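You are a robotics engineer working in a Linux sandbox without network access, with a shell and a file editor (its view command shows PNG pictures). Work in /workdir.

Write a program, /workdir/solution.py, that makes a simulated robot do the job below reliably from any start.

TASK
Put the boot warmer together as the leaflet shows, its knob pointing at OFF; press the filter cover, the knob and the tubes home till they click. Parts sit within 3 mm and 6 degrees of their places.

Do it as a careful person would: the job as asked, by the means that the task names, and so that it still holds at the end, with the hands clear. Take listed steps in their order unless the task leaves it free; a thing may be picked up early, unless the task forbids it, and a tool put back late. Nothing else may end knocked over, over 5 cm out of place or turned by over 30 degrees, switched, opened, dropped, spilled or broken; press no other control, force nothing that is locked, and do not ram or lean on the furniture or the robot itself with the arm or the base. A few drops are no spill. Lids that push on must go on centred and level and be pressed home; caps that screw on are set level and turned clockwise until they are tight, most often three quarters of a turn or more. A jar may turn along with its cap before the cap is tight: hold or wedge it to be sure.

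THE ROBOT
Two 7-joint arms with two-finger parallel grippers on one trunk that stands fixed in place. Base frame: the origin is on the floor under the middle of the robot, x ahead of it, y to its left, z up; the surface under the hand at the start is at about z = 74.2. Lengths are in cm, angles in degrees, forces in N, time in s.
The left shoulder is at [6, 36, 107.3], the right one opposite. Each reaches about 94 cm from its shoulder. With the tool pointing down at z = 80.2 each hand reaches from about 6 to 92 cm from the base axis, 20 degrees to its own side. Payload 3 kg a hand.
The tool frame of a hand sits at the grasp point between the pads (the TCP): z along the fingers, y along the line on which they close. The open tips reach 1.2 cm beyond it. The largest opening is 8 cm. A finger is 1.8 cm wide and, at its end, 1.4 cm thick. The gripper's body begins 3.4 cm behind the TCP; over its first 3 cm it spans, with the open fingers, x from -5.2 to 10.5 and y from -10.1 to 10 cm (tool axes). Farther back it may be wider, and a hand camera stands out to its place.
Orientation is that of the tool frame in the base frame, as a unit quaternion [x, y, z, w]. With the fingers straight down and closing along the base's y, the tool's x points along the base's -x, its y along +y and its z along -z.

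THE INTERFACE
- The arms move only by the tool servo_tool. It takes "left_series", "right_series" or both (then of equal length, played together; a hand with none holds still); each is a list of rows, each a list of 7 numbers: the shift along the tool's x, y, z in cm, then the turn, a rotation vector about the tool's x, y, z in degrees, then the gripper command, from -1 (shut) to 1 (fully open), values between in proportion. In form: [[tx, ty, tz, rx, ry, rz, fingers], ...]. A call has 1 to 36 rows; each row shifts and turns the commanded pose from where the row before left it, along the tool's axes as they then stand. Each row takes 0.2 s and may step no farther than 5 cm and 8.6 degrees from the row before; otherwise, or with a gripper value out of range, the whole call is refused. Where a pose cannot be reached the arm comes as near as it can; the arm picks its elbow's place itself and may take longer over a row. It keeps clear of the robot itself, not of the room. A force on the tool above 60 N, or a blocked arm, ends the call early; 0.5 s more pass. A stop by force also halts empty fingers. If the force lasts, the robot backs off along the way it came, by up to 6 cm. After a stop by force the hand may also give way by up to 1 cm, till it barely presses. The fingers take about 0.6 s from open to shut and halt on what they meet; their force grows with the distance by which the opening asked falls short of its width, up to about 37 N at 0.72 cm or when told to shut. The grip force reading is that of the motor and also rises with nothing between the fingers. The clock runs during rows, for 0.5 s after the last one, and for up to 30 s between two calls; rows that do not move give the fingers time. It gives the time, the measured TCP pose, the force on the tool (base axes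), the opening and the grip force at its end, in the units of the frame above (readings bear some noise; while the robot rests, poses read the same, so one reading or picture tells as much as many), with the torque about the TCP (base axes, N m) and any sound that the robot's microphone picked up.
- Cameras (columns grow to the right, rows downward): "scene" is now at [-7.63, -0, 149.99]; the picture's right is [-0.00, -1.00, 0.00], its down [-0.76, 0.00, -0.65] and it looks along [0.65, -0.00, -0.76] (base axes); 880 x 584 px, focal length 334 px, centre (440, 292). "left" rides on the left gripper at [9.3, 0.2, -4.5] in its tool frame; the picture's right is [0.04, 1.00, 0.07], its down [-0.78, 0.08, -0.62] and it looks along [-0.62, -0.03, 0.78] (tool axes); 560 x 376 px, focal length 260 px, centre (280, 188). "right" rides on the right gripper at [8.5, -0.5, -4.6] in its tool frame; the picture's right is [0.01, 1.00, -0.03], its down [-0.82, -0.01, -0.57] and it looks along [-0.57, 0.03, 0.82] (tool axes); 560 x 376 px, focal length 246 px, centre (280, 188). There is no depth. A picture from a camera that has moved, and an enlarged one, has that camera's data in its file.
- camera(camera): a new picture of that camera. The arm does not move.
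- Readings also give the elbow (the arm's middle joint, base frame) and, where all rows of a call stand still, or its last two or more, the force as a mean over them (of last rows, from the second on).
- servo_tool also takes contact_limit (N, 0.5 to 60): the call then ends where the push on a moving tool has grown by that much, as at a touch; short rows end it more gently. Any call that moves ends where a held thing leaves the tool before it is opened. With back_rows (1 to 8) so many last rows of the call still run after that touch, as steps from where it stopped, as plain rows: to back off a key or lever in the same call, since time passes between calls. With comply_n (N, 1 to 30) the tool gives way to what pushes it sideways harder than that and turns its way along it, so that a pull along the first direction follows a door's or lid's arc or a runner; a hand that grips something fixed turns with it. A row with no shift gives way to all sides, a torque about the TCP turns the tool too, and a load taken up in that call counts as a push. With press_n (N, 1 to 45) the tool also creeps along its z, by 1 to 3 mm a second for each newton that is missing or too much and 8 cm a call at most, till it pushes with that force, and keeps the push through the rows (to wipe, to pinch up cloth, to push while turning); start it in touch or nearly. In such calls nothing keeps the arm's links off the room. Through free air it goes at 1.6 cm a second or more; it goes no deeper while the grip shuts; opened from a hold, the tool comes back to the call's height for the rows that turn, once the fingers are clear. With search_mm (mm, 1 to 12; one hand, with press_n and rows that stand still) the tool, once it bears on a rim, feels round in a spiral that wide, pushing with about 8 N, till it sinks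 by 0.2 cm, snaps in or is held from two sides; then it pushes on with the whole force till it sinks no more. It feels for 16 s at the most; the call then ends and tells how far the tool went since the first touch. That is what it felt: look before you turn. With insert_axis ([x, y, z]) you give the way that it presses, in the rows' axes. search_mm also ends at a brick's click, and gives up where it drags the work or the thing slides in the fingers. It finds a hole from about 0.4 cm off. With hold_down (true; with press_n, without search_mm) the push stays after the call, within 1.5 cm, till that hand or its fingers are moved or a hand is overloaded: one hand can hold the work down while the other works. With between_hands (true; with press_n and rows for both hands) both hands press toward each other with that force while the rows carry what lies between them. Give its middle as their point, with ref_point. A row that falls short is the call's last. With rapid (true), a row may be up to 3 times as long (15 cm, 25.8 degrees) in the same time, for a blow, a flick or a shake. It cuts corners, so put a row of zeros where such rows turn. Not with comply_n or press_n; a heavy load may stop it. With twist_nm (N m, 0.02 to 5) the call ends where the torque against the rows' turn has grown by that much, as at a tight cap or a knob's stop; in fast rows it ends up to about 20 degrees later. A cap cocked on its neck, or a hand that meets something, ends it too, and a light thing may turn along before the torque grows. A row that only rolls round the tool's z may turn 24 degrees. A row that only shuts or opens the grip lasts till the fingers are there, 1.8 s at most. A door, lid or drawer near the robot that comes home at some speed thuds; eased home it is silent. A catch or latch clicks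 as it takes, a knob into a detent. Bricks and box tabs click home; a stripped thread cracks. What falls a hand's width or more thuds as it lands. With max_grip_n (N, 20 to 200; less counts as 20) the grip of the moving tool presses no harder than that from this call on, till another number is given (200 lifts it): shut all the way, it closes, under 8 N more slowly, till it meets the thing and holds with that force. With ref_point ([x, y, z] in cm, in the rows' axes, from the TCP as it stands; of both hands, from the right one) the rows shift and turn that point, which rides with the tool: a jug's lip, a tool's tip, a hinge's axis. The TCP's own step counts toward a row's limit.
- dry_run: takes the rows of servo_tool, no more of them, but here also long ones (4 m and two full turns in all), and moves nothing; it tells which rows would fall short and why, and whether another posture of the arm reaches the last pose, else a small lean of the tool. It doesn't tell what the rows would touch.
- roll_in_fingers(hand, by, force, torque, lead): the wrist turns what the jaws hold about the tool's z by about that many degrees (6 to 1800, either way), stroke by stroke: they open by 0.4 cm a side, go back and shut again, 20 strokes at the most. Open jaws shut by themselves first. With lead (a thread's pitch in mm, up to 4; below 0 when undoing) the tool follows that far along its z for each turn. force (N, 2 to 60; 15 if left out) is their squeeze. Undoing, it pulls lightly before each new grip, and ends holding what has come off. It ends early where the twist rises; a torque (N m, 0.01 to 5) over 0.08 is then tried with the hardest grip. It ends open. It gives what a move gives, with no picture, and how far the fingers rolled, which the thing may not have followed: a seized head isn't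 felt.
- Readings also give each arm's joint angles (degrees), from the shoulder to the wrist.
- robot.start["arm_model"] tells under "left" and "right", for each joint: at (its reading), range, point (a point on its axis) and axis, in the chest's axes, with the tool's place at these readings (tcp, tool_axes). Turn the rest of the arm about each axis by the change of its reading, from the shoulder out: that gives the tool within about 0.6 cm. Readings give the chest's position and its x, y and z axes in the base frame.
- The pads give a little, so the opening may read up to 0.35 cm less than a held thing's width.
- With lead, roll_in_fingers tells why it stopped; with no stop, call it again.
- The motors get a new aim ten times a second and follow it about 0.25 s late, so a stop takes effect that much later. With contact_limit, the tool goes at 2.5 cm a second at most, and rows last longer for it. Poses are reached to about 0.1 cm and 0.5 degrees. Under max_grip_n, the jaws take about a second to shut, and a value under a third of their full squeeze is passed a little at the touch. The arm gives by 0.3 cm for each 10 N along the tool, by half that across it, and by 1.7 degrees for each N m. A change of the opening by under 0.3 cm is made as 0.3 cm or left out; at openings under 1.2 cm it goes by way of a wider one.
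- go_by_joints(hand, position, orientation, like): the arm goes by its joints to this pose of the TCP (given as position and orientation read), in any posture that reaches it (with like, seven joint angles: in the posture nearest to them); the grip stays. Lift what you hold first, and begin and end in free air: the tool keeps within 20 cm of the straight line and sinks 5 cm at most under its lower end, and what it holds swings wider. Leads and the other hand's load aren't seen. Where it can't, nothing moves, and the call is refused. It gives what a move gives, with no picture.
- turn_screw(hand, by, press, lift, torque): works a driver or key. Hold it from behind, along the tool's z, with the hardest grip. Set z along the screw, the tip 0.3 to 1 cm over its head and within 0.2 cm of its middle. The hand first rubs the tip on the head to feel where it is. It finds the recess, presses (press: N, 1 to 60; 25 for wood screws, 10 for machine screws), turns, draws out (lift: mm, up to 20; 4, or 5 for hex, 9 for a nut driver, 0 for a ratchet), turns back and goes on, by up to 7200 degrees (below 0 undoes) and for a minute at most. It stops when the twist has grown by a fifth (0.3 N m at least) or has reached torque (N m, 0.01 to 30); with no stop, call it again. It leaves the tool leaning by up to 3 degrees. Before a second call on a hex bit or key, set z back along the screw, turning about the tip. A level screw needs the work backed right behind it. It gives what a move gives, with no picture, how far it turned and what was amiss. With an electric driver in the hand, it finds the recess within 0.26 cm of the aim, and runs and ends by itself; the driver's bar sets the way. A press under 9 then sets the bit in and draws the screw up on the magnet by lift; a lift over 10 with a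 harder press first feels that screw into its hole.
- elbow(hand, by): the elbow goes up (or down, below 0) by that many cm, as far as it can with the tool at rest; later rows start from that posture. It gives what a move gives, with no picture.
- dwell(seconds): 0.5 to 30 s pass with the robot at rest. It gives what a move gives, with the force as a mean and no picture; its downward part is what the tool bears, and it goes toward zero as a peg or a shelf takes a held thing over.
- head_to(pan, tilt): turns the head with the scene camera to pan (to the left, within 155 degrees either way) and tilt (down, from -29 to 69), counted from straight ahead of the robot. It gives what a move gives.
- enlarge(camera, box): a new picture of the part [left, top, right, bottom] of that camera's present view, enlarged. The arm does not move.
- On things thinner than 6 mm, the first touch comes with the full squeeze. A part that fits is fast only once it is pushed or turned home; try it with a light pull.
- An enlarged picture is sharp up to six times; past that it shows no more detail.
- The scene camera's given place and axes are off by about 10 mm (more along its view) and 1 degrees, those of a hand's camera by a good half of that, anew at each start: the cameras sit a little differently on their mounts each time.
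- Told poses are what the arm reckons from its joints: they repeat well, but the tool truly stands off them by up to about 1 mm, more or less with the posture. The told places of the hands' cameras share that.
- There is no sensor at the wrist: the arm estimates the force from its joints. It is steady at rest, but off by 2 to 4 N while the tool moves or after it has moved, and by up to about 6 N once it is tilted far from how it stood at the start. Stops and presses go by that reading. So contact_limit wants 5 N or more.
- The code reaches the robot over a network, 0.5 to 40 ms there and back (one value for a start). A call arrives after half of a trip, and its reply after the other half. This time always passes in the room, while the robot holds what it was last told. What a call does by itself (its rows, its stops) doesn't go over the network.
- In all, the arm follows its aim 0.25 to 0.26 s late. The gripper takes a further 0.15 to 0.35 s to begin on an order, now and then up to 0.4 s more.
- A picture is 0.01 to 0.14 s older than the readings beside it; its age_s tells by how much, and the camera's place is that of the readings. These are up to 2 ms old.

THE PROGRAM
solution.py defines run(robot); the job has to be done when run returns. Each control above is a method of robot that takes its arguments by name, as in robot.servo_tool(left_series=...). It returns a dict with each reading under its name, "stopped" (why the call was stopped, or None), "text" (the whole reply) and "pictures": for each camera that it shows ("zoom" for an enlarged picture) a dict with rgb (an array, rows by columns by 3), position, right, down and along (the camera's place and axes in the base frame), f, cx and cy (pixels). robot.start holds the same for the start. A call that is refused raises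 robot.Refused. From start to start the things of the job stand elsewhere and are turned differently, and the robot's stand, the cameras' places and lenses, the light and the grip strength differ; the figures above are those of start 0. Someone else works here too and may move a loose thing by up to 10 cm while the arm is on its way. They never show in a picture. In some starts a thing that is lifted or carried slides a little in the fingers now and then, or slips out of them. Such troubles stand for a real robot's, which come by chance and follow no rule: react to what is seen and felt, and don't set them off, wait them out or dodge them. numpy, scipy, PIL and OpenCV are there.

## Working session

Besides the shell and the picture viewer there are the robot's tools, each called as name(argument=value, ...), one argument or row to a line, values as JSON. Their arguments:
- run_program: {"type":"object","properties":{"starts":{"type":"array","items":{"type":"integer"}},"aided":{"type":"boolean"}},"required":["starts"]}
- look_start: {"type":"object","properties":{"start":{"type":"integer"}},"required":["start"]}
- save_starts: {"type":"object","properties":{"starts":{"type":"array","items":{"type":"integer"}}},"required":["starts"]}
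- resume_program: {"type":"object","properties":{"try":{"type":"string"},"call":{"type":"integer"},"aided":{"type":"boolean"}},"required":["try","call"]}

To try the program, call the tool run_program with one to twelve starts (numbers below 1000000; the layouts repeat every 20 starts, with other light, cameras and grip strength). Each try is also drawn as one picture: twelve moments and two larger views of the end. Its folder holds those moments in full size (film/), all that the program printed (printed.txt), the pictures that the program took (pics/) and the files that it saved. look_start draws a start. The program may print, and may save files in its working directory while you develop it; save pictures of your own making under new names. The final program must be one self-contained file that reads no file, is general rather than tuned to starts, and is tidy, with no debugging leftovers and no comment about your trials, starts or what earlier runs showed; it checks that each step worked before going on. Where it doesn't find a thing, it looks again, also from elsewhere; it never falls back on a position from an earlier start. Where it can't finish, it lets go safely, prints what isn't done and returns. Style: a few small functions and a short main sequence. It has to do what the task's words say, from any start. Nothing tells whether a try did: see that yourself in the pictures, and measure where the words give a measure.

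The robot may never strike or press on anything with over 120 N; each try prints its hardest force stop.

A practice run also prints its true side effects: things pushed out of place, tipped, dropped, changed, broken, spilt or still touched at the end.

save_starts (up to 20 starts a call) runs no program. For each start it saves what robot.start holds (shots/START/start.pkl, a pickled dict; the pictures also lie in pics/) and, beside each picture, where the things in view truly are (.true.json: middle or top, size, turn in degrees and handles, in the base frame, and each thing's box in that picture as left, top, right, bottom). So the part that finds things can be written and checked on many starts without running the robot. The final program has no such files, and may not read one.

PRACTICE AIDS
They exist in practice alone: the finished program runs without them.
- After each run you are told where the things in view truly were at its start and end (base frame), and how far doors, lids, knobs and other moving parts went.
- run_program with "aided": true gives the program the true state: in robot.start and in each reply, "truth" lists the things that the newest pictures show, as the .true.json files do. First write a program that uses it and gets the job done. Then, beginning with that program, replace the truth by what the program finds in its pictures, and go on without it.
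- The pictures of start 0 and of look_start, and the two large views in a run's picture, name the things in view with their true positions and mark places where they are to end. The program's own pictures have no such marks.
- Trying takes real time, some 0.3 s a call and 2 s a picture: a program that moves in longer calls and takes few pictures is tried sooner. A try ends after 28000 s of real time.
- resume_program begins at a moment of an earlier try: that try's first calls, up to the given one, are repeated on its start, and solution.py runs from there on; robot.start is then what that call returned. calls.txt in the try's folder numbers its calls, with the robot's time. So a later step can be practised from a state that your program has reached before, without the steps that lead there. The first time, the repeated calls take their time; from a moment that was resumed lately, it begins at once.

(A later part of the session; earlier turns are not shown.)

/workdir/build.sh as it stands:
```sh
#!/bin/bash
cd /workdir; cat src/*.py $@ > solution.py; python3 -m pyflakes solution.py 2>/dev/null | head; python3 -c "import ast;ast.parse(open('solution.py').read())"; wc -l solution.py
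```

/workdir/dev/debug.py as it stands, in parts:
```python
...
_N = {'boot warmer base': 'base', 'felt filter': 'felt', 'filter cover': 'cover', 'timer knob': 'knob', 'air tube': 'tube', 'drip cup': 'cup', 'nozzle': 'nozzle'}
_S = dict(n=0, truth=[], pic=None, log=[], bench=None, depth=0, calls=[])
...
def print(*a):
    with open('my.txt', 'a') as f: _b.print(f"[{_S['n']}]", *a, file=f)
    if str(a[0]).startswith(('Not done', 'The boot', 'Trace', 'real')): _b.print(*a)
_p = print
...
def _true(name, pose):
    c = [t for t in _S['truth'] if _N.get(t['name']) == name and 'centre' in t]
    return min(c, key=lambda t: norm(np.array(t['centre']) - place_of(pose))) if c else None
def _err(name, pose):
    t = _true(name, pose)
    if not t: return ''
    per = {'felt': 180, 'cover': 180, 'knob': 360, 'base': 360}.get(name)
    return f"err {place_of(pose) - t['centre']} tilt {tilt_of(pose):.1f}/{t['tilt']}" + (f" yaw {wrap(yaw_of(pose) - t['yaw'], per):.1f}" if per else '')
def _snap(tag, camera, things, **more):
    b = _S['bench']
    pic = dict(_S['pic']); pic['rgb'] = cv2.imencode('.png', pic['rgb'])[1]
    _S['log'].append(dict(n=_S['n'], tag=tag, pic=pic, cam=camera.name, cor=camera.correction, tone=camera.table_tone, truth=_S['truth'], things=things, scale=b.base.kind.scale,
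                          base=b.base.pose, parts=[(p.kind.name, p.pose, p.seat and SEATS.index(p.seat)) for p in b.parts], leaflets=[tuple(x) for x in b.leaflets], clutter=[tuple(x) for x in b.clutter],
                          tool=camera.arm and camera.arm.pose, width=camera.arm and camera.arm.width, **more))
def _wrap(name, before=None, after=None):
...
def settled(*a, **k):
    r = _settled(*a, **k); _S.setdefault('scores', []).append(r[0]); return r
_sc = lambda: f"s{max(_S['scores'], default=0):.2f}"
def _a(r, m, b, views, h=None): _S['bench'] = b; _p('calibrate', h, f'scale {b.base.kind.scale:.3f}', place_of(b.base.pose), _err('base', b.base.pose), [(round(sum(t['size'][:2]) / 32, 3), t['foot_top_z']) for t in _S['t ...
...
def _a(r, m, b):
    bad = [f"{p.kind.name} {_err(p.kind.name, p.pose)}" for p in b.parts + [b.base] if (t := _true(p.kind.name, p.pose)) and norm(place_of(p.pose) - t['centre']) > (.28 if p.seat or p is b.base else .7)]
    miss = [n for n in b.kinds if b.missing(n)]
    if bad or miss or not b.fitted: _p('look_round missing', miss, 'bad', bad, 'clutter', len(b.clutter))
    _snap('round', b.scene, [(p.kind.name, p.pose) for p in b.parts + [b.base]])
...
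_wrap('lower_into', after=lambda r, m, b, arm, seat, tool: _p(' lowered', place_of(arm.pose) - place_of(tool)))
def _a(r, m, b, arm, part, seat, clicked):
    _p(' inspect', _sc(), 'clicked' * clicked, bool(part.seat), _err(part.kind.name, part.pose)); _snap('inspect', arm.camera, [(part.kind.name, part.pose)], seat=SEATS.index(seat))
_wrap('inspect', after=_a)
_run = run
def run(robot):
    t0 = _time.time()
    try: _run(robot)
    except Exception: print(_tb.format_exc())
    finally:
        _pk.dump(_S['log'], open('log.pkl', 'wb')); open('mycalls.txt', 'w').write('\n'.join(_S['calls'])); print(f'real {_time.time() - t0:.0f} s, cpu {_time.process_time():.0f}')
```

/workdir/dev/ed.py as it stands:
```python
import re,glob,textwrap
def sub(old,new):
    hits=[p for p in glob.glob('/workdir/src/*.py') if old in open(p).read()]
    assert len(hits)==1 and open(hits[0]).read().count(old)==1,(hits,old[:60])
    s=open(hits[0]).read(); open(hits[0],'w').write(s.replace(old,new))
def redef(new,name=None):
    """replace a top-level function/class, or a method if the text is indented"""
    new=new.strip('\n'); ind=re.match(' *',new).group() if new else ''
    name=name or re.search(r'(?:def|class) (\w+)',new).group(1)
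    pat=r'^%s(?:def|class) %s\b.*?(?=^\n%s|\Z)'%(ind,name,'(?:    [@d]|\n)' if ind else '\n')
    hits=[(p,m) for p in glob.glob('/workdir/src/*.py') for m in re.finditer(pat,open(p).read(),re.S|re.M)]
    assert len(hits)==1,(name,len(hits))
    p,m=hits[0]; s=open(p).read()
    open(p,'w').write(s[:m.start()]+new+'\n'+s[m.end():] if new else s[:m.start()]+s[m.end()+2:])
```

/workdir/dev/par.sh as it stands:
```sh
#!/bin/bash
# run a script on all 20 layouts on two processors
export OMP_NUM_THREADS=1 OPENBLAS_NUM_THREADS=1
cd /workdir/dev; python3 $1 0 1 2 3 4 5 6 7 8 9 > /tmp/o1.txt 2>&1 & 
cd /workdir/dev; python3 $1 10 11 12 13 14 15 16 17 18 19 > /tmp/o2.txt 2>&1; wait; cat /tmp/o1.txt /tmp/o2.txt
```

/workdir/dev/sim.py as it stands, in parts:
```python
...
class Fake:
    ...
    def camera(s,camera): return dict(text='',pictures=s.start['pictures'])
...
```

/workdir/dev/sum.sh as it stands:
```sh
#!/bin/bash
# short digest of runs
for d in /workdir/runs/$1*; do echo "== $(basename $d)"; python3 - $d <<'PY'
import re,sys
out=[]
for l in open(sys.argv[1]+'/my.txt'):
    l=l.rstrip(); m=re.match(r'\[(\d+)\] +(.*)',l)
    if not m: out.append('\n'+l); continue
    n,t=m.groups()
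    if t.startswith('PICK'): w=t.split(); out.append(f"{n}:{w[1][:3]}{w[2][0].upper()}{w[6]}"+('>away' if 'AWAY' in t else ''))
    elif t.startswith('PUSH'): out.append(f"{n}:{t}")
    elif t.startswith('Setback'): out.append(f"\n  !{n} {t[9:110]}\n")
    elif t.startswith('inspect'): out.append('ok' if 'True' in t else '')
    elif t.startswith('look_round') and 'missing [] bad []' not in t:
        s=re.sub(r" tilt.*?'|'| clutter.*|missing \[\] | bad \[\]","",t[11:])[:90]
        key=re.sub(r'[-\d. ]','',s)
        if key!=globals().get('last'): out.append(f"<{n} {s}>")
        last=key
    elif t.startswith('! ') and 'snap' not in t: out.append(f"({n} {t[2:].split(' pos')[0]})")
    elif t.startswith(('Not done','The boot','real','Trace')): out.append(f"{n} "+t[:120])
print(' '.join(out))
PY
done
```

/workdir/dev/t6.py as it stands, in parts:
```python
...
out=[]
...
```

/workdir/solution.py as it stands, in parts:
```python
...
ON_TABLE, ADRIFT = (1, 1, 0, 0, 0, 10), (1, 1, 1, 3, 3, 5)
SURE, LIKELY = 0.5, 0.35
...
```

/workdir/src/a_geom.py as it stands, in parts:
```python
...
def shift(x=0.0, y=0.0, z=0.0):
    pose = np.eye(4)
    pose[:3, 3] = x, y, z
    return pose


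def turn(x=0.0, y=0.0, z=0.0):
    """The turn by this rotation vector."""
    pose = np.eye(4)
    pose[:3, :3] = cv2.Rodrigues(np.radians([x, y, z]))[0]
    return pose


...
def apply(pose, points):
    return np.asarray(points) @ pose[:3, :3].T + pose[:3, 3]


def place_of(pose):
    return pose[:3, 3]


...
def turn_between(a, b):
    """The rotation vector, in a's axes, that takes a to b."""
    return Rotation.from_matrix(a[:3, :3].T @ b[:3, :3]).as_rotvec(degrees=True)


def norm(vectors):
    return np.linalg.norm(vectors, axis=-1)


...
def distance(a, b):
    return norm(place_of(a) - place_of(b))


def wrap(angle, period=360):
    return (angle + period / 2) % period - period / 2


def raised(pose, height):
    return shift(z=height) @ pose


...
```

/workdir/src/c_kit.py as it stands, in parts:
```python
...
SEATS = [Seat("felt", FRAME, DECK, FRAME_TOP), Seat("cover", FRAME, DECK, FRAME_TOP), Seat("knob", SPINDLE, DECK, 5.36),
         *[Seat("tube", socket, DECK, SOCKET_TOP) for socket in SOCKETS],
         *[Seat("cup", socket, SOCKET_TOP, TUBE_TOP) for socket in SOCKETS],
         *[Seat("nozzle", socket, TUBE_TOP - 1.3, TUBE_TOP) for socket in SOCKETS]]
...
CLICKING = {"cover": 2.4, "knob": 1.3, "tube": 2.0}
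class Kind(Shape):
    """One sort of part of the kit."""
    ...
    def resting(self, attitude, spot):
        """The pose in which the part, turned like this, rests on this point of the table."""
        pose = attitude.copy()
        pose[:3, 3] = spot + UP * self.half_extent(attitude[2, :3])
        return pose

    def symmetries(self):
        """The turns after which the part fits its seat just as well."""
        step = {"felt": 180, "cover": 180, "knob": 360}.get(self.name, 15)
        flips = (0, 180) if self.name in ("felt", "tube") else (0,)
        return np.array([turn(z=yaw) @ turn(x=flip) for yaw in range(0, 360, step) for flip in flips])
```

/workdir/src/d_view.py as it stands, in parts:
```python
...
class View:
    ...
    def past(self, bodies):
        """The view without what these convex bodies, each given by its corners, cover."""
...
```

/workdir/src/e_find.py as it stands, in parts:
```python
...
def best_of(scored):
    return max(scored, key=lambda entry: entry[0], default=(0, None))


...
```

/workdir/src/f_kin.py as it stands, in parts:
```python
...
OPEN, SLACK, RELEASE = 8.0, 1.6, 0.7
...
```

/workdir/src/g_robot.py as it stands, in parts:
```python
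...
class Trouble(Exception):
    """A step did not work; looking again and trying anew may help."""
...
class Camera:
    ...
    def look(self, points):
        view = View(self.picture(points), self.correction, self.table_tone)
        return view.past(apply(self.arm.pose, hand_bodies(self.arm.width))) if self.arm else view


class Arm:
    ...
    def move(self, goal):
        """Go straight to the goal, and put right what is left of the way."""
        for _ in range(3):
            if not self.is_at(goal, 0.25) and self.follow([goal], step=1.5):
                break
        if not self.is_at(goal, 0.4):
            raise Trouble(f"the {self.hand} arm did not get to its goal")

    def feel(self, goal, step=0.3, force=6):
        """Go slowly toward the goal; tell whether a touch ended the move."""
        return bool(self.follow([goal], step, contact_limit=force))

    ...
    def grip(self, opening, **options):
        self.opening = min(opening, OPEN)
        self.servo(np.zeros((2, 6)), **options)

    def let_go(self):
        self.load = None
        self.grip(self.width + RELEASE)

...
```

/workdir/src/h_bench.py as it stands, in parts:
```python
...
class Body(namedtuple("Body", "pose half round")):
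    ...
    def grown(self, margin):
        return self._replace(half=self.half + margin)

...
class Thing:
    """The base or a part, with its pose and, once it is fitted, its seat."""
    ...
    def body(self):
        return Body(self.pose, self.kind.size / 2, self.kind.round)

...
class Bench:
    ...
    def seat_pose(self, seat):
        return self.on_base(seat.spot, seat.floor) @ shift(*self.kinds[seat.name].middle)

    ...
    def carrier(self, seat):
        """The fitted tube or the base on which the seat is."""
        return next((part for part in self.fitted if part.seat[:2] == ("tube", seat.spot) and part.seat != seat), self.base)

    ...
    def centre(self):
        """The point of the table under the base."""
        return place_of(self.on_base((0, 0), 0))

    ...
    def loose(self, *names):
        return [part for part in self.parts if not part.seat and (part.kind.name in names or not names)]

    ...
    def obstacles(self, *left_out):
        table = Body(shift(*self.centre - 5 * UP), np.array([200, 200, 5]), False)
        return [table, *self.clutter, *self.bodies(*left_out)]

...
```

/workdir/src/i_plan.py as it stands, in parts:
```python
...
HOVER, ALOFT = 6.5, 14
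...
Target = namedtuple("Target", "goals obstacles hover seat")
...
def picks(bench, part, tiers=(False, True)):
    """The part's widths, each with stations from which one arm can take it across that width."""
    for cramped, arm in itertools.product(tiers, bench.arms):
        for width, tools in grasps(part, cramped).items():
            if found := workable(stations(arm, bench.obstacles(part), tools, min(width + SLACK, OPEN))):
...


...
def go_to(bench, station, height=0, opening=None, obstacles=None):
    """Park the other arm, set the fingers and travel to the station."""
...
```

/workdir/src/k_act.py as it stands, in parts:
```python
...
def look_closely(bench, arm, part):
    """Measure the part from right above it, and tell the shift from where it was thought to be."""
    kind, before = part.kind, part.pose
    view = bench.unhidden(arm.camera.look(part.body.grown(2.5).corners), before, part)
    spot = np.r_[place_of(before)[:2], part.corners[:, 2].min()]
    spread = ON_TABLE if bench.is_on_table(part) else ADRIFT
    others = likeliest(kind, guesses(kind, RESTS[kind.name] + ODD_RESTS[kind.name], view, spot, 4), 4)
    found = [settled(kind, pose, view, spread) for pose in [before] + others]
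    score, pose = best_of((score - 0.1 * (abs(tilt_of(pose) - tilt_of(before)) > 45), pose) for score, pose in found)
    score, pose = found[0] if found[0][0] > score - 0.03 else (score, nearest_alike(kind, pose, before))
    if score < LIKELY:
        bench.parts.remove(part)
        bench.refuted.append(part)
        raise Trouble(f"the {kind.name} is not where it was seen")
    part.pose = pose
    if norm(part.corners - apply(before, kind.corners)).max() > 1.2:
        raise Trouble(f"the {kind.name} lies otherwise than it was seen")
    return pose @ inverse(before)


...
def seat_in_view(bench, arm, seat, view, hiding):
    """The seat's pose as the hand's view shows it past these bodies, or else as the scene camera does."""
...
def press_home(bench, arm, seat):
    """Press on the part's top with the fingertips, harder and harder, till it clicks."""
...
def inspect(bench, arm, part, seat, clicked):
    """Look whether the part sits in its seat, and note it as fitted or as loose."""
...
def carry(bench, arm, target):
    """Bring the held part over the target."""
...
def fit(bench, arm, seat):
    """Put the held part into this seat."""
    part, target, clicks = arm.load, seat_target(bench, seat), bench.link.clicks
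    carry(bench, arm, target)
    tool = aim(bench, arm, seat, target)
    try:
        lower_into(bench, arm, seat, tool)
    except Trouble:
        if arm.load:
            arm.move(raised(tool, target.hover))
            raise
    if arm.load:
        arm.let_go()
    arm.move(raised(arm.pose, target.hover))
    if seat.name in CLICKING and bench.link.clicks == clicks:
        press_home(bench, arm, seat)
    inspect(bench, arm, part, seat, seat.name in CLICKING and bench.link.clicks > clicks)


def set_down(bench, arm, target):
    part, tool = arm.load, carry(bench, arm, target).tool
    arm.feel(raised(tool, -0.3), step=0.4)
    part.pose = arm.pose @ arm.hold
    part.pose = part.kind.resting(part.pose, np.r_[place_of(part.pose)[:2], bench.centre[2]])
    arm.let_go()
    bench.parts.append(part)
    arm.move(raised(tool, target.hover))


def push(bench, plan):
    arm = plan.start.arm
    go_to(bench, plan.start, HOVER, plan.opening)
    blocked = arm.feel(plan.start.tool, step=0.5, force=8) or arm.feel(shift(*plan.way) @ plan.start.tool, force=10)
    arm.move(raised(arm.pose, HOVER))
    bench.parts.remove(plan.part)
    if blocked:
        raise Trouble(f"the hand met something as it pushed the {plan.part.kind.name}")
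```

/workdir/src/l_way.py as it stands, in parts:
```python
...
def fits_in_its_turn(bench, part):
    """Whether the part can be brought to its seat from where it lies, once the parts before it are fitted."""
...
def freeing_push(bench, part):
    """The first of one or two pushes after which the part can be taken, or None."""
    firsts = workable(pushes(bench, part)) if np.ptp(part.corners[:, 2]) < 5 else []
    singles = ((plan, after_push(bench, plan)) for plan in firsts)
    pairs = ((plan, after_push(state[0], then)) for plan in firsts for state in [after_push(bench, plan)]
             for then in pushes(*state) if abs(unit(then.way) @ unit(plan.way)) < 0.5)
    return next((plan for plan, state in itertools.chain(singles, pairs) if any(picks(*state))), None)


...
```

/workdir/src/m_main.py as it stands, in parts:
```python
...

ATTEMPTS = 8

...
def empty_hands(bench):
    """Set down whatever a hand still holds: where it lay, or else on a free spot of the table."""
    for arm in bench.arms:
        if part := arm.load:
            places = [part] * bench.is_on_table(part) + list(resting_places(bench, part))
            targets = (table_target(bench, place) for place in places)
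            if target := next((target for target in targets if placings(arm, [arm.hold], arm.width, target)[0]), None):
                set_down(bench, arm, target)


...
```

View /tmp/v.png

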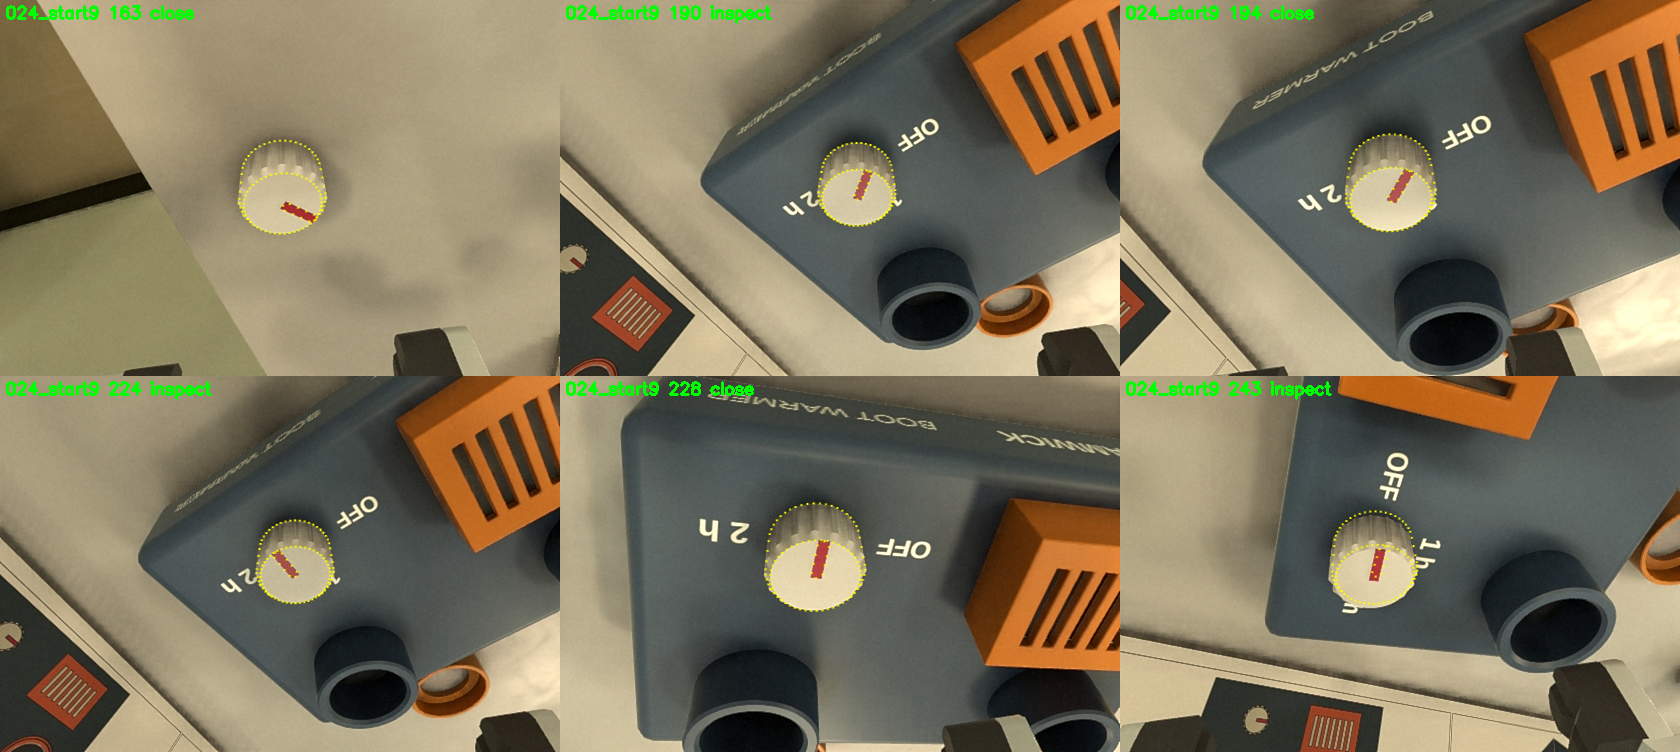

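```bash
cd /workdir/dev && python3 - <<'EOF'
from ed import *
sub('''    if norm(part.corners - apply(before, kind.corners)).max() > 1.2:''','''    if distance(before, pose) > 1 or norm(turn_between(before, pose)) > 10:''')
redef('''
def sits(bench, arm, part, seat, proud=0.4):
    """Look where the part lies that has been let go: whether it is in its seat, at most so far proud of it."""
    kind, placed = part.kind, Thing(part.kind, bench.seat_pose(seat))
    arm.grip(OPEN)
    view = arm.camera.look(placed.body.grown(3).corners)
    goal = seat_in_view(bench, arm, seat, view, [placed.corners] * (seat.name != "cup"))
    view = view.past([bench.carrier(seat).corners] * (seat.name == "cup"))
    score, pose = best_of(settled(kind, raised(goal, height), view, ADRIFT) for height in (0, 0.7))
    part.pose = pose if score > LIKELY else None
    miss = place_of(pose) - place_of(goal)
    skew = norm(turn_between(goal, pose)[:3 if len(kind.symmetries()) < 5 else 2])
    return score > LIKELY and norm(miss[:2]) < 0.45 and -0.5 < miss[2] < proud and skew < 5


def finish(bench, arm, part, seat, clicks):
    """Press the part home if it has not clicked since this count, and note it as fitted or as loose."""
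    if seat.name in CLICKING and bench.link.clicks == clicks and sits(bench, arm, part, seat, proud=0.9):
        press_home(bench, arm, seat)
    clicked, seated = seat.name in CLICKING and bench.link.clicks > clicks, sits(bench, arm, part, seat)
    if seated or clicked:
        part.seat, part.pose = seat, bench.seat_pose(seat)
    if part.pose is not None:
        bench.parts.append(part)
    if not part.seat:
        raise Trouble(f"the {seat.name} does not sit right")
    if not seated:
        bench.doubts.append(f"the {seat.name} clicked, but does not look as if it sat right")
    if seat.name in CLICKING and not clicked:
        bench.doubts.append(f"the {seat.name} sits in its place, but was not heard to click")
''','inspect')
sub('''    if seat.name in CLICKING and bench.link.clicks == clicks:
        press_home(bench, arm, seat)
    inspect(bench, arm, part, seat, seat.name in CLICKING and bench.link.clicks > clicks)
''','''    finish(bench, arm, part, seat, clicks)
''')
redef('''
def set_down(bench, arm, target):
    part, tool = arm.load, carry(bench, arm, target).tool
    underside = apply(tool @ arm.hold, part.kind.corners)[:, 2].min()
    arm.feel(raised(tool, bench.centre[2] - underside - 0.3), step=0.4)
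    part.pose = arm.pose @ arm.hold
    part.pose = part.kind.resting(part.pose, np.r_[place_of(part.pose)[:2], bench.centre[2]])
    arm.let_go()
    bench.parts.append(part)
    arm.move(raised(tool, target.hover))
''')
redef('''
def push(bench, plan):
    arm = plan.start.arm
    go_to(bench, plan.start, HOVER, plan.opening)
    start = look_closely(bench, arm, plan.part) @ plan.start.tool
    blocked = arm.feel(start, step=0.5, force=8) or arm.feel(shift(*plan.way) @ start, force=10)
    arm.move(raised(arm.pose, HOVER))
    bench.parts.remove(plan.part)
    if blocked:
        raise Trouble(f"the hand met something as it pushed the {plan.part.kind.name}")
''')
redef('''
def table_target(bench, part, height=0):
    return Target(raised(part.pose, height) @ part.kind.symmetries(), bench.obstacles(), HOVER, None)
''')
sub("targets = (table_target(bench, place) for place in places)","targets = (table_target(bench, place, height) for height in (0, 1, 3) for place in places)")
sub('''    return next((plan for plan, state in itertools.chain(singles, pairs) if any(picks(*state))), None)''','''    if any(picks(bench, part)):
        return next((plan for plan, state in singles if fits_in_its_turn(*state)), None)
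    return next((plan for plan, state in itertools.chain(singles, pairs) if any(picks(*state))), None)''')
sub("ATTEMPTS = 8","ATTEMPTS = 12")
s=open('debug.py').read()
s=s.replace('''def _a(r, m, b, arm, part, seat, clicked):
    _p(' inspect', _sc(), 'clicked' * clicked, bool(part.seat), _err(part.kind.name, part.pose)); _snap('inspect', arm.camera, [(part.kind.name, part.pose)], seat=SEATS.index(seat))
_wrap('inspect', after=_a)''','''def _a(r, m, b, arm, part, seat, proud=0):
    pose = b.seat_pose(seat) if part.pose is None else part.pose
    _p(' precheck' if proud else ' inspect', _sc(), r, 'off', place_of(pose) - place_of(b.seat_pose(seat)), _err(part.kind.name, pose)); _snap('inspect', arm.camera, [(part.kind.name, pose)], seat=SEATS.index(seat))
_wrap('sits', after=_a)
for _name in ('firm_hold', 'light_hold'): _wrap(_name, after=lambda r, *a: _S['scores'].append(r[0]))''')
s=s.replace("        _pk.dump(_S['log']","""        try: _verdict()
        except Exception: print(_tb.format_exc())
        _pk.dump(_S['log']""")
s=s.replace("_run = run\n",'''def _verdict():
    T = [t for t in _S['truth'] if t['name'] in _N]
    base = [t for t in T if _N[t['name']] == 'base']
    if not base: return
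    base = base[0]; sc = sum(base['size'][:2]) / 32; out = []
    for seat in SEATS:
        goal = shift(*base['centre'][:2], base['foot_top_z'][0]) @ turn(z=base['yaw']) @ shift(*np.r_[seat.spot, seat.floor] * sc + Kind(seat.name, sc).middle)
        t = _true(seat.name, goal)
        if not t: out.append(seat.name + ' unseen'); continue
        d = norm(place_of(goal) - t['centre']); per = {'felt': 180, 'cover': 180, 'knob': 360}.get(seat.name, 1e-3)
        a = max(abs(wrap(t['tilt'], 180)), abs(wrap(t['yaw'] - base['yaw'], per)))
        if d > 0.25 or a > 2.5: out.append(f'{seat.name} {d:.2f} {a:.0f}')
    _p('VERDICT', out, 'clicks', _S['bench'].link.clicks)
_run = run
''')
open('debug.py','w').write(s)
s=open('sum.sh').read().replace("'real','Trace')","'real','Trace','VERDICT')"); open('sum.sh','w').write(s)
EOF
cat t6.py; ./par.sh t6.py | cut -c1-200
```

```text
from sim import *
import data
np.set_printoptions(precision=1,suppress=True,linewidth=200)
out=[]
def fpick(bench,plan):
    arm=plan.pick.arm; arm.load,arm.hold=plan.part,inverse(plan.pick.tool)@plan.part.pose; bench.parts.remove(plan.part); arm._w=plan.width
    out.append(f"{plan.part.kind.name[:2]}{arm.hand[0].upper()}{plan.cost:.0f}/{180-tilt_of(plan.pick.tool):.0f}")
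def ffit(bench,arm,seat):
    p=arm.load; arm.load=None; p.seat=seat; p.pose=bench.seat_pose(seat); bench.parts.append(p)
def fset(bench,arm,target):
    st=placings(arm,[arm.hold],arm._w,target)[0]; p=arm.load; old=p.pose; p.pose=st.tool@arm.hold; arm.load=None; bench.parts.append(p); out[-1]+=f"(moved {place_of(old)[:2]}->{place_of(p.pose)[:2]} t{tilt_of(p.pose):.0f})"
def fpush(bench,plan):
    plan.part.pose=after_push(bench,plan)[1].pose; out.append(f"PUSH{plan.start.arm.hand[0]}{plan.way[:2]}c{plan.cost:.0f}")
data.pick,data.fit,data.set_down,data.push=fpick,ffit,fset,fpush
for s in map(int,sys.argv[1:]):
    b=true_bench(s); t0=time.time(); out.clear(); worst=0
    try:
        for k in range(25):
            if not b.open_seats(): break
            t1=time.time(); next_move(b,True); worst=max(worst,time.time()-t1)
    except Trouble as e: out.append('FAIL '+str(e))
    print(s,' '.join(out),f'[{time.time()-t0:.0f}s max {worst:.0f}]',flush=True)
0 feL2/8 coR4/0 knL4/0 noL2/15(moved [58.5 32. ]->[78.1 -3.7] t0) tuR8/45 tuL15/33 cuR2/0 cuL2/0 noR0/0 noR2/15 [14s max 5]
1 feL1/0 coR6/30 knL4/0 tuR8/45 tuL8/30 cuL2/0 cuR2/0 noL0/0 noL4/30 [8s max 3]
2 feR1/0 coR6/0 knR4/0 cuR4/0(moved [ 74.6 -24. ]->[52.   5.2] t0) tuR8/30 tuL11/15 cuR2/0 cuR2/0 noR0/0 noR0/0 [10s max 3]
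3 feL3/15 coR4/0 knR4/0 cuR5/15(moved [ 80.8 -25.4]->[ 46.4 -16.6] t0) noR1/0(moved [ 81.  -12.4]->[48.4 -0.6] t0) tuR8/45 tuL11/15 cuR2/0 cuR2/0 noR0/0 noR0/0 [14s max 4]
4 tuL0/0(moved [69.5 10.6]->[ 48.6 -18.6] t0) feL4/23 coR4/0 knR6/30 tuL0/0 tuL8/45 cuR2/0 cuR2/0 noR0/0 noL0/0 [7s max 2]
5 feR1/0 coR3/0 knR4/0 tuR8/45 tuL13/0 cuR2/0 cuR2/0 noL0/0 noL2/15 [15s max 9]
6 feR1/0 coR3/0 knR7/0 tuR11/20(moved [81.6 -8.5]->[53.6  8.2] t90) tuR9/30 tuR10/15 cuR2/0 cuL3/15 noR0/0 noR1/0 [10s max 3]
7 feL5/30 coL4/0 knR4/0 tuL8/45 tuR8/45 cuL2/0 cuR3/15 noR0/0 noR1/0 [10s max 5]
8 feL2/0 coL4/0 knR4/0 PUSHl[-3.  -0.1]c4 PUSHl[ 0.1 -4.5]c2 tuL10/15 tuR15/40 cuL2/0 cuL3/15 noL0/0 noR0/0 [34s max 20]
9 feR1/0 coL4/0 knR3/0 tuR8/45 tuR8/45 cuL2/0 cuL2/0 noL0/0 noL0/0 [9s max 4]
10 feR1/0 coL6/30 knL4/0 tuR0/0 tuR8/45 cuR2/0 cuL2/0 noL0/0 noR0/0 [8s max 3]
11 feR2/0 coL4/15 knR4/0 tuR8/45 tuL11/15 cuR2/0 cuR3/15 noR0/0 noL0/0 [6s max 2]
12 noL0/0(moved [55.9 34.9]->[49.4  2.9] t0) feL2/0 coR6/15 knL3/0 tuL15/17 tuR15/47 cuL2/0 cuR2/0 noL0/0 noL0/0 [16s max 9]
13 feL3/7 coR4/0 knL3/0 noL0/0(moved [74.8  6.5]->[46.7 -0.7] t0) tuR9/30 tuL10/15 cuR2/0 cuL2/0 noL0/0 noL0/0 [16s max 5]
14 feL1/0 coR8/30 knL4/15 PUSHr[-2.9  0.6]c3 tuR9/16(moved [ 74.8 -15.5]->[58.3 26.4] t90) tuR1/0 tuL9/30 cuL2/0 cuL2/0 noR0/0 noR0/0 [15s max 5]
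15 feL1/0 PUSHl[ 2.5 -1.6]c1 PUSHl[-2.4 -3.8]c4 coL8/0 knR10/45(moved [ 25.4 -40. ]->[ 54.  -40.7] t0) knR4/15 tuL0/0 tuL8/30 cuR3/15 cuL3/0 noL0/0 noL0/0 [13s max 3]
16 feR1/0 coR4/0 knR3/0 tuR8/45 tuR9/45 cuL3/0 cuR3/15 noL0/0 noR0/0 [9s max 4]
17 feL2/15 coR6/0 knR12/30 PUSHl[ 0.1 -7. ]c3 tuL10/15 tuR13/38 cuR2/0 cuR2/0 noL0/0 noR0/0 [16s max 7]
18 noR0/0(moved [ 60.  -26.3]->[43.2 12.2] t0) feR0/0 noL1/0(moved [72.2 11.6]->[ 57.2 -21.8] t0) coL9/22 knL4/0 tuR8/45 tuR8/45 cuR2/0 cuL2/0 noR0/0 noR0/0 [10s max 4]
19 feL1/0 coL4/15 knL5/15 cuR8/7(moved [ 74.3 -16.8]->[42.1 -9. ] t0) tuR8/45 tuR9/30 cuL2/0 cuR2/0 noR0/0 noR0/0 [13s max 4]
```

```bash
cd /workdir && ./build.sh dev/debug.py
```

```text
1898 solution.py
```

run_program(
  starts=[40,42,44,46,48,50,51,55],
  aided=true,
)

```text
start 40: the program ran to its end; ended at 710 s after 266 calls; force stops 0; side effects: none; picture: runs/025_start40/film.png
truly, at the start (base frame, cm): boot warmer base middle [64.1, 10.3, 77.6], turned 4.0 degrees; felt filter middle [54.7, 22.7, 75.0], turned 134.0 degrees; drip cup middle [67.7, -8.0, 75.0], turned 165.0 degrees; nozzle middle [58.5, 32.0, 77.5], turned 91.0 degrees; drip cup middle [69.8, -17.0, 75.0], turned 147.0 degrees; nozzle middle [48.4, 5.9, 77.5], turned -45.0 degrees; filter cover middle [56.8, -4.7, 75.3], turned 80.0 degrees; timer knob middle [75.7, 34.0, 75.0], turned -122.0 degrees; air tube middle [62.6, 39.2, 75.9], turned 100.0 degrees; air tube middle [57.6, -16.7, 75.9], turned -3.0 degrees; worn sole brush middle [60.2, 46.4, 76.3], turned -80.0 degrees
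truly, at the end (base frame, cm): boot warmer base middle [63.8, 10.2, 77.6], turned 6.0 degrees; felt filter middle [59.9, 6.3, 79.8], turned -174.0 degrees; drip cup middle [69.1, 14.1, 81.8], turned -145.0 degrees; nozzle middle [69.1, 14.1, 94.8], turned 128.0 degrees; drip cup middle [57.7, 12.9, 81.8], turned 157.0 degrees; nozzle middle [57.7, 13.0, 94.8], turned 7.0 degrees; filter cover middle [60.0, 6.3, 80.1], turned 6.0 degrees; timer knob middle [68.7, 6.9, 79.9], turned 6.0 degrees; air tube middle [69.2, 14.0, 86.0], turned 110.0 degrees; air tube middle [57.7, 12.9, 86.0], turned -70.0 degrees; thumb nut middle [52.3, 66.8, 77.6], turned -89.0 degrees
truly, parts that move: light switch rocker turns from -7 (shut) to 7 (open) degrees: 7 at the start, 7 to 7 on the way, 7 at the end
The boot warmer is put together.
real 569 s, cpu 84

start 42: the program ran to its end; ended at 501 s after 176 calls; force stops 0; side effects: none; picture: runs/025_start42/film.png
truly, at the start (base frame, cm): boot warmer base middle [62.0, -18.8, 78.1], turned -109.0 degrees; felt filter middle [54.0, 6.2, 75.3], turned -147.0 degrees; drip cup middle [56.2, -41.7, 75.3], turned 75.0 degrees; nozzle middle [65.3, 10.6, 78.0], turned -53.0 degrees; drip cup middle [74.6, -24.0, 75.3], turned -8.0 degrees; nozzle middle [45.4, -9.4, 78.0], turned 17.0 degrees; filter cover middle [43.3, -18.0, 75.6], turned -92.0 degrees; timer knob middle [73.0, -36.9, 75.3], turned 93.0 degrees; air tube middle [76.5, 3.6, 76.2], turned -8.0 degrees; air tube middle [45.5, -39.5, 76.2], turned 124.0 degrees; worn sole brush middle [63.7, 23.3, 76.6], turned -93.0 degrees
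truly, at the end (base frame, cm): boot warmer base middle [62.0, -18.8, 78.1], turned -109.0 degrees; felt filter middle [60.0, -13.4, 80.4], turned -109.0 degrees; drip cup middle [56.2, -41.7, 75.3], turned 75.0 degrees; nozzle middle [65.3, 10.6, 78.0], turned -53.0 degrees; drip cup middle [74.6, -24.0, 75.3], turned -8.0 degrees; nozzle middle [45.4, -9.4, 78.0], turned 17.0 degrees; filter cover middle [59.9, -13.4, 80.7], turned -108.0 degrees; timer knob middle [56.7, -22.2, 80.5], turned -107.0 degrees; air tube middle [63.4, -25.7, 87.0], turned 176.0 degrees; air tube middle [67.3, -14.2, 87.0], turned -78.0 degrees; thumb nut middle [50.2, 44.4, 78.0], turned -95.0 degrees; boot scraper middle [60.3, 43.4, 79.4], turned -95.0 degrees
truly, parts that move: light switch rocker turns from -7 (shut) to 7 (open) degrees: 7 at the start, 7 to 7 on the way, 7 at the end
Not done: the tube clicked, but does not look as if it sat right; a cup is not fitted; a cup is not fitted; a nozzle is not fitted; a nozzle is not fitted.
real 543 s, cpu 162

start 44: the program ran to its end; ended at 771 s after 296 calls; force stops 0; side effects: none; picture: runs/025_start44/film.png
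truly, at the start (base frame, cm): boot warmer base middle [66.6, -18.6, 77.5], turned 163.0 degrees; felt filter middle [79.0, 10.9, 74.6], turned 114.0 degrees; drip cup middle [50.0, 15.3, 74.6], turned 49.0 degrees; nozzle middle [67.2, -0.3, 77.4], turned -116.0 degrees; drip cup middle [45.4, -8.4, 74.6], turned -103.0 degrees; nozzle middle [44.1, -25.4, 77.4], turned -170.0 degrees; filter cover middle [56.1, 1.1, 74.9], turned 127.0 degrees; timer knob middle [56.3, -27.2, 74.6], turned -19.0 degrees; air tube middle [61.5, 21.9, 75.6], turned -178.0 degrees; air tube middle [69.5, 10.6, 81.4], turned -86.0 degrees; worn sole brush middle [63.5, 35.4, 75.9], turned -89.0 degrees; boot scraper middle [64.3, 53.7, 78.6], turned -90.0 degrees; thumb nut middle [54.4, 53.6, 77.2], turned -90.0 degrees; new sole brush middle [64.3, 53.7, 76.6], turned -90.0 degrees
truly, at the end (base frame, cm): boot warmer base middle [66.8, -18.6, 77.5], turned 163.0 degrees; felt filter middle [72.3, -16.2, 80.0], turned 163.0 degrees; drip cup middle [71.9, -24.0, 82.2], turned -13.0 degrees; nozzle middle [71.9, -24.0, 96.6], turned -161.0 degrees; drip cup middle [59.6, -20.2, 82.2], turned -138.0 degrees; nozzle middle [59.6, -20.3, 96.5], turned -139.0 degrees; filter cover middle [72.3, -16.2, 80.2], turned -17.0 degrees; timer knob middle [63.1, -13.2, 80.0], turned 164.0 degrees; air tube middle [71.8, -24.0, 86.9], turned 133.0 degrees; air tube middle [59.6, -20.3, 86.8], turned -47.0 degrees; thumb nut middle [54.4, 53.6, 77.2], turned -90.0 degrees
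truly, parts that move: light switch rocker turns from -7 (shut) to 7 (open) degrees: 7 at the start, 7 to 7 on the way, 7 at the end
Not done: the tube sits in its place, but was not heard to click.
real 651 s, cpu 94

start 46: the program ran to its end; ended at 536 s after 170 calls; force stops 0; side effects: none; picture: runs/025_start46/film.png
truly, at the start (base frame, cm): boot warmer base middle [65.6, -13.8, 76.7], turned -79.0 degrees; felt filter middle [52.4, 1.4, 74.0], turned -59.0 degrees; drip cup middle [82.3, 11.1, 74.0], turned -63.0 degrees; nozzle middle [64.2, 2.9, 76.7], turned -158.0 degrees; drip cup middle [72.1, -44.9, 74.0], turned -111.0 degrees; nozzle middle [48.1, -30.5, 76.7], turned -119.0 degrees; filter cover middle [63.1, -42.2, 74.3], turned 111.0 degrees; timer knob middle [82.8, -25.9, 74.0], turned 25.0 degrees; air tube middle [81.6, -8.5, 74.9], turned -17.0 degrees; air tube middle [66.4, -31.3, 74.9], turned -104.0 degrees; worn sole brush middle [70.9, 22.1, 75.2], turned -70.0 degrees; thumb nut middle [55.6, 34.5, 76.5], turned -68.0 degrees; boot scraper middle [64.5, 38.0, 77.8], turned -68.0 degrees; new sole brush middle [64.5, 38.0, 76.0], turned -68.0 degrees; thumb nut middle [73.5, 41.6, 76.5], turned -68.0 degrees
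truly, at the end (base frame, cm): boot warmer base middle [65.6, -13.8, 76.7], turned -79.0 degrees; felt filter middle [61.2, -10.1, 79.1], turned -79.0 degrees; drip cup middle [45.6, -13.7, 74.0], turned -167.0 degrees; nozzle middle [53.6, 8.1, 76.7], turned -143.0 degrees; drip cup middle [72.1, -44.9, 74.0], turned -111.0 degrees; nozzle middle [48.1, -30.5, 76.7], turned -119.0 degrees; filter cover middle [61.1, -10.2, 79.4], turned 101.0 degrees; timer knob middle [62.7, -19.4, 79.1], turned -79.0 degrees; air tube middle [81.6, -8.5, 74.9], turned -17.0 degrees; air tube middle [67.9, -7.2, 85.6], turned -79.0 degrees
Not done: a tube is not fitted; a cup is not fitted; a cup is not fitted; a nozzle is not fitted; a nozzle is not fitted.
real 541 s, cpu 157

start 48: the program ran to its end; ended at 546 s after 185 calls; force stops 0; side effects: none; picture: runs/025_start48/film.png
truly, at the start (base frame, cm): boot warmer base middle [66.8, 10.8, 77.3], turned -88.0 degrees; felt filter middle [51.6, 25.7, 74.5], turned -101.0 degrees; drip cup middle [78.2, 27.7, 74.4], turned 38.0 degrees; nozzle middle [53.4, 16.5, 77.2], turned 136.0 degrees; drip cup middle [51.2, -18.1, 74.4], turned 115.0 degrees; nozzle middle [76.4, -18.6, 77.2], turned -161.0 degrees; filter cover middle [49.0, -4.4, 74.7], turned 0.0 degrees; timer knob middle [67.5, -11.0, 74.5], turned 110.0 degrees; air tube middle [73.8, 37.6, 75.4], turned 75.0 degrees; air tube middle [81.4, 8.2, 75.4], turned -178.0 degrees; worn sole brush middle [57.2, 46.8, 75.6], turned -86.0 degrees; thumb nut middle [56.3, 67.2, 77.0], turned -97.0 degrees; leaflet middle [95.7, 9.2, 86.1], turned -91.0 degrees; boot scraper middle [65.9, 66.1, 78.3], turned -97.0 degrees
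truly, at the end (base frame, cm): boot warmer base middle [66.8, 10.8, 77.3], turned -87.0 degrees; felt filter middle [62.8, 15.2, 79.7], turned -88.0 degrees; drip cup middle [50.7, 30.8, 74.4], turned 115.0 degrees; nozzle middle [64.6, -11.2, 77.2], turned 156.0 degrees; drip cup middle [51.2, -18.1, 74.4], turned 115.0 degrees; nozzle middle [76.4, -18.6, 77.2], turned -161.0 degrees; filter cover middle [62.8, 15.1, 79.9], turned 92.0 degrees; timer knob middle [63.0, 5.6, 79.7], turned -88.0 degrees; air tube middle [70.1, 17.2, 86.3], turned -118.0 degrees; air tube middle [81.4, 8.2, 75.4], turned -178.0 degrees; worn sole brush middle [57.2, 46.8, 75.6], turned -86.0 degrees
truly, parts that move: light switch rocker turns from -7 (shut) to 7 (open) degrees: 7 at the start, 7 to 7 on the way, 7 at the end
Not done: a tube is not fitted; a cup is not fitted; a cup is not fitted; a nozzle is not fitted; a nozzle is not fitted.
real 534 s, cpu 113

start 50: the program ran to its end; ended at 618 s after 257 calls; force stops 0; side effects: none; picture: runs/025_start50/film.png
truly, at the start (base frame, cm): boot warmer base middle [58.7, 2.0, 78.9], turned -81.0 degrees; felt filter middle [43.7, 14.3, 75.9], turned -158.0 degrees; drip cup middle [62.9, -24.3, 75.8], turned -117.0 degrees; nozzle middle [65.1, 21.7, 78.8], turned 94.0 degrees; drip cup middle [38.1, -23.0, 75.8], turned 81.0 degrees; nozzle middle [41.9, 4.7, 78.8], turned 89.0 degrees; filter cover middle [53.7, 20.5, 76.2], turned -73.0 degrees; timer knob middle [49.2, -18.0, 75.9], turned -71.0 degrees; air tube middle [48.8, 31.5, 76.9], turned -83.0 degrees; air tube middle [62.5, -17.0, 82.9], turned 38.0 degrees; worn sole brush middle [60.0, 41.3, 77.0], turned -102.0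 degrees; leaflet middle [86.0, -2.7, 88.3], turned -84.0 degrees; thumb nut middle [53.5, 58.9, 78.3], turned -93.0 degrees; boot scraper middle [63.1, 58.3, 79.7], turned -93.0 degrees
truly, at the end (base frame, cm): boot warmer base middle [58.7, 2.0, 78.9], turned -81.0 degrees; felt filter middle [54.0, 6.1, 81.4], turned -81.0 degrees; drip cup middle [63.5, -3.9, 83.7], turned -90.0 degrees; nozzle middle [61.4, 9.1, 98.5], turned 88.0 degrees; drip cup middle [61.3, 9.2, 83.7], turned 156.0 degrees; nozzle middle [63.5, -3.9, 98.5], turned 39.0 degrees; filter cover middle [53.9, 6.0, 81.7], turned 99.0 degrees; timer knob middle [55.4, -3.9, 81.4], turned -80.0 degrees; air tube middle [61.4, 9.1, 88.4], turned -51.0 degrees; air tube middle [63.5, -3.9, 88.4], turned 42.0 degrees; thumb nut middle [53.5, 58.9, 78.3], turned -93.0 degrees; boot scraper middle [63.1, 58.3, 79.7], turned -93.0 degrees
The boot warmer is put together.
real 508 s, cpu 72

start 51: the program ran to its end; ended at 584 s after 235 calls; force stops 0; side effects: none; picture: runs/025_start51/film.png
truly, at the start (base frame, cm): boot warmer base middle [66.8, 5.0, 77.9], turned -165.0 degrees; felt filter middle [59.4, -25.5, 75.3], turned -159.0 degrees; drip cup middle [55.4, 18.6, 75.2], turned -115.0 degrees; nozzle middle [46.9, 13.9, 77.8], turned 34.0 degrees; drip cup middle [75.8, -11.0, 75.2], turned 9.0 degrees; nozzle middle [67.9, -29.9, 77.8], turned -136.0 degrees; filter cover middle [58.8, -8.8, 75.5], turned -9.0 degrees; timer knob middle [58.0, -33.4, 75.3], turned -2.0 degrees; air tube middle [72.8, 21.2, 76.1], turned 61.0 degrees; air tube middle [79.1, -26.4, 76.1], turned -174.0 degrees; worn sole brush middle [56.2, 30.1, 76.5], turned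 -76.0 degrees; thumb nut middle [43.1, 49.5, 77.8], turned -87.0 degrees; boot scraper middle [52.6, 50.1, 79.1], turned -87.0 degrees; new sole brush middle [52.6, 50.1, 77.2], turned -87.0 degrees; thumb nut middle [62.1, 50.6, 77.8], turned -87.0 degrees
truly, at the end (base frame, cm): boot warmer base middle [66.8, 5.0, 77.9], turned -166.0 degrees; felt filter middle [70.1, 9.6, 80.2], turned -166.0 degrees; drip cup middle [62.1, 0.2, 82.2], turned -117.0 degrees; nozzle middle [73.3, 3.1, 95.4], turned 14.0 degrees; drip cup middle [73.3, 3.1, 82.2], turned -12.0 degrees; nozzle middle [62.0, 0.2, 95.4], turned -95.0 degrees; filter cover middle [70.0, 9.5, 80.4], turned 15.0 degrees; timer knob middle [61.3, 7.4, 80.2], turned -165.0 degrees; air tube middle [73.3, 3.1, 86.4], turned 90.0 degrees; air tube middle [62.0, 0.2, 86.4], turned -75.0 degrees; thumb nut middle [43.1, 49.5, 77.8], turned -87.0 degrees; boot scraper middle [52.6, 50.1, 79.1], turned -87.0 degrees; new sole brush middle [52.6, 50.1, 77.2], turned -87.0 degrees; thumb nut middle [62.1, 50.6, 77.8], turned -87.0 degrees
truly, parts that move: light switch rocker turns from -7 (shut) to 7 (open) degrees: 7 at the start, 7 to 7 on the way, 7 at the end
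The boot warmer is put together.
real 482 s, cpu 66

start 55: the program ran to its end; ended at 689 s after 269 calls; force stops 0; side effects: none; picture: runs/025_start55/film.png
truly, at the start (base frame, cm): boot warmer base middle [48.0, -14.7, 78.0], turned -17.0 degrees; felt filter middle [30.5, 3.3, 75.0], turned -45.0 degrees; drip cup middle [48.5, 13.0, 75.0], turned 69.0 degrees; nozzle middle [44.4, 0.8, 77.9], turned 59.0 degrees; drip cup middle [39.9, -34.9, 75.0], turned -80.0 degrees; nozzle middle [33.4, -26.7, 77.9], turned -142.0 degrees; filter cover middle [29.2, -13.3, 75.3], turned 58.0 degrees; timer knob middle [25.4, -40.0, 75.0], turned 71.0 degrees; air tube middle [61.3, 9.0, 76.0], turned 130.0 degrees; air tube middle [46.7, -27.1, 82.0], turned 26.0 degrees; worn sole brush middle [52.7, 22.5, 76.2], turned -87.0 degrees; thumb nut middle [59.2, 38.4, 77.5], turned -97.0 degrees; leaflet middle [79.1, -21.2, 88.3], turned -94.0 degrees; boot scraper middle [49.5, 39.6, 78.9], turned -97.0 degrees; leaflet middle [81.2, 38.9, 88.3], turned -96.0 degrees; new sole brush middle [49.5, 39.6, 77.0], turned -97.0 degrees
truly, at the end (base frame, cm): boot warmer base middle [48.0, -14.7, 78.0], turned -16.0 degrees; felt filter middle [42.4, -17.2, 80.5], turned -17.0 degrees; drip cup middle [55.3, -12.9, 82.8], turned 11.0 degrees; nozzle middle [42.9, -9.2, 97.5], turned 45.0 degrees; drip cup middle [42.9, -9.2, 82.8], turned -129.0 degrees; nozzle middle [55.4, -12.9, 97.5], turned -55.0 degrees; filter cover middle [42.4, -17.2, 80.8], turned -16.0 degrees; timer knob middle [51.9, -20.2, 80.5], turned -17.0 degrees; air tube middle [55.4, -12.9, 87.5], turned 59.0 degrees; air tube middle [42.8, -9.2, 87.5], turned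 53.0 degrees; thumb nut middle [39.7, 40.7, 77.5], turned -97.0 degrees; boot scraper middle [49.5, 39.6, 78.9], turned -97.0 degrees; new sole brush middle [49.5, 39.6, 77.0], turned -97.0 degrees
The boot warmer is put together.
real 572 s, cpu 78
```

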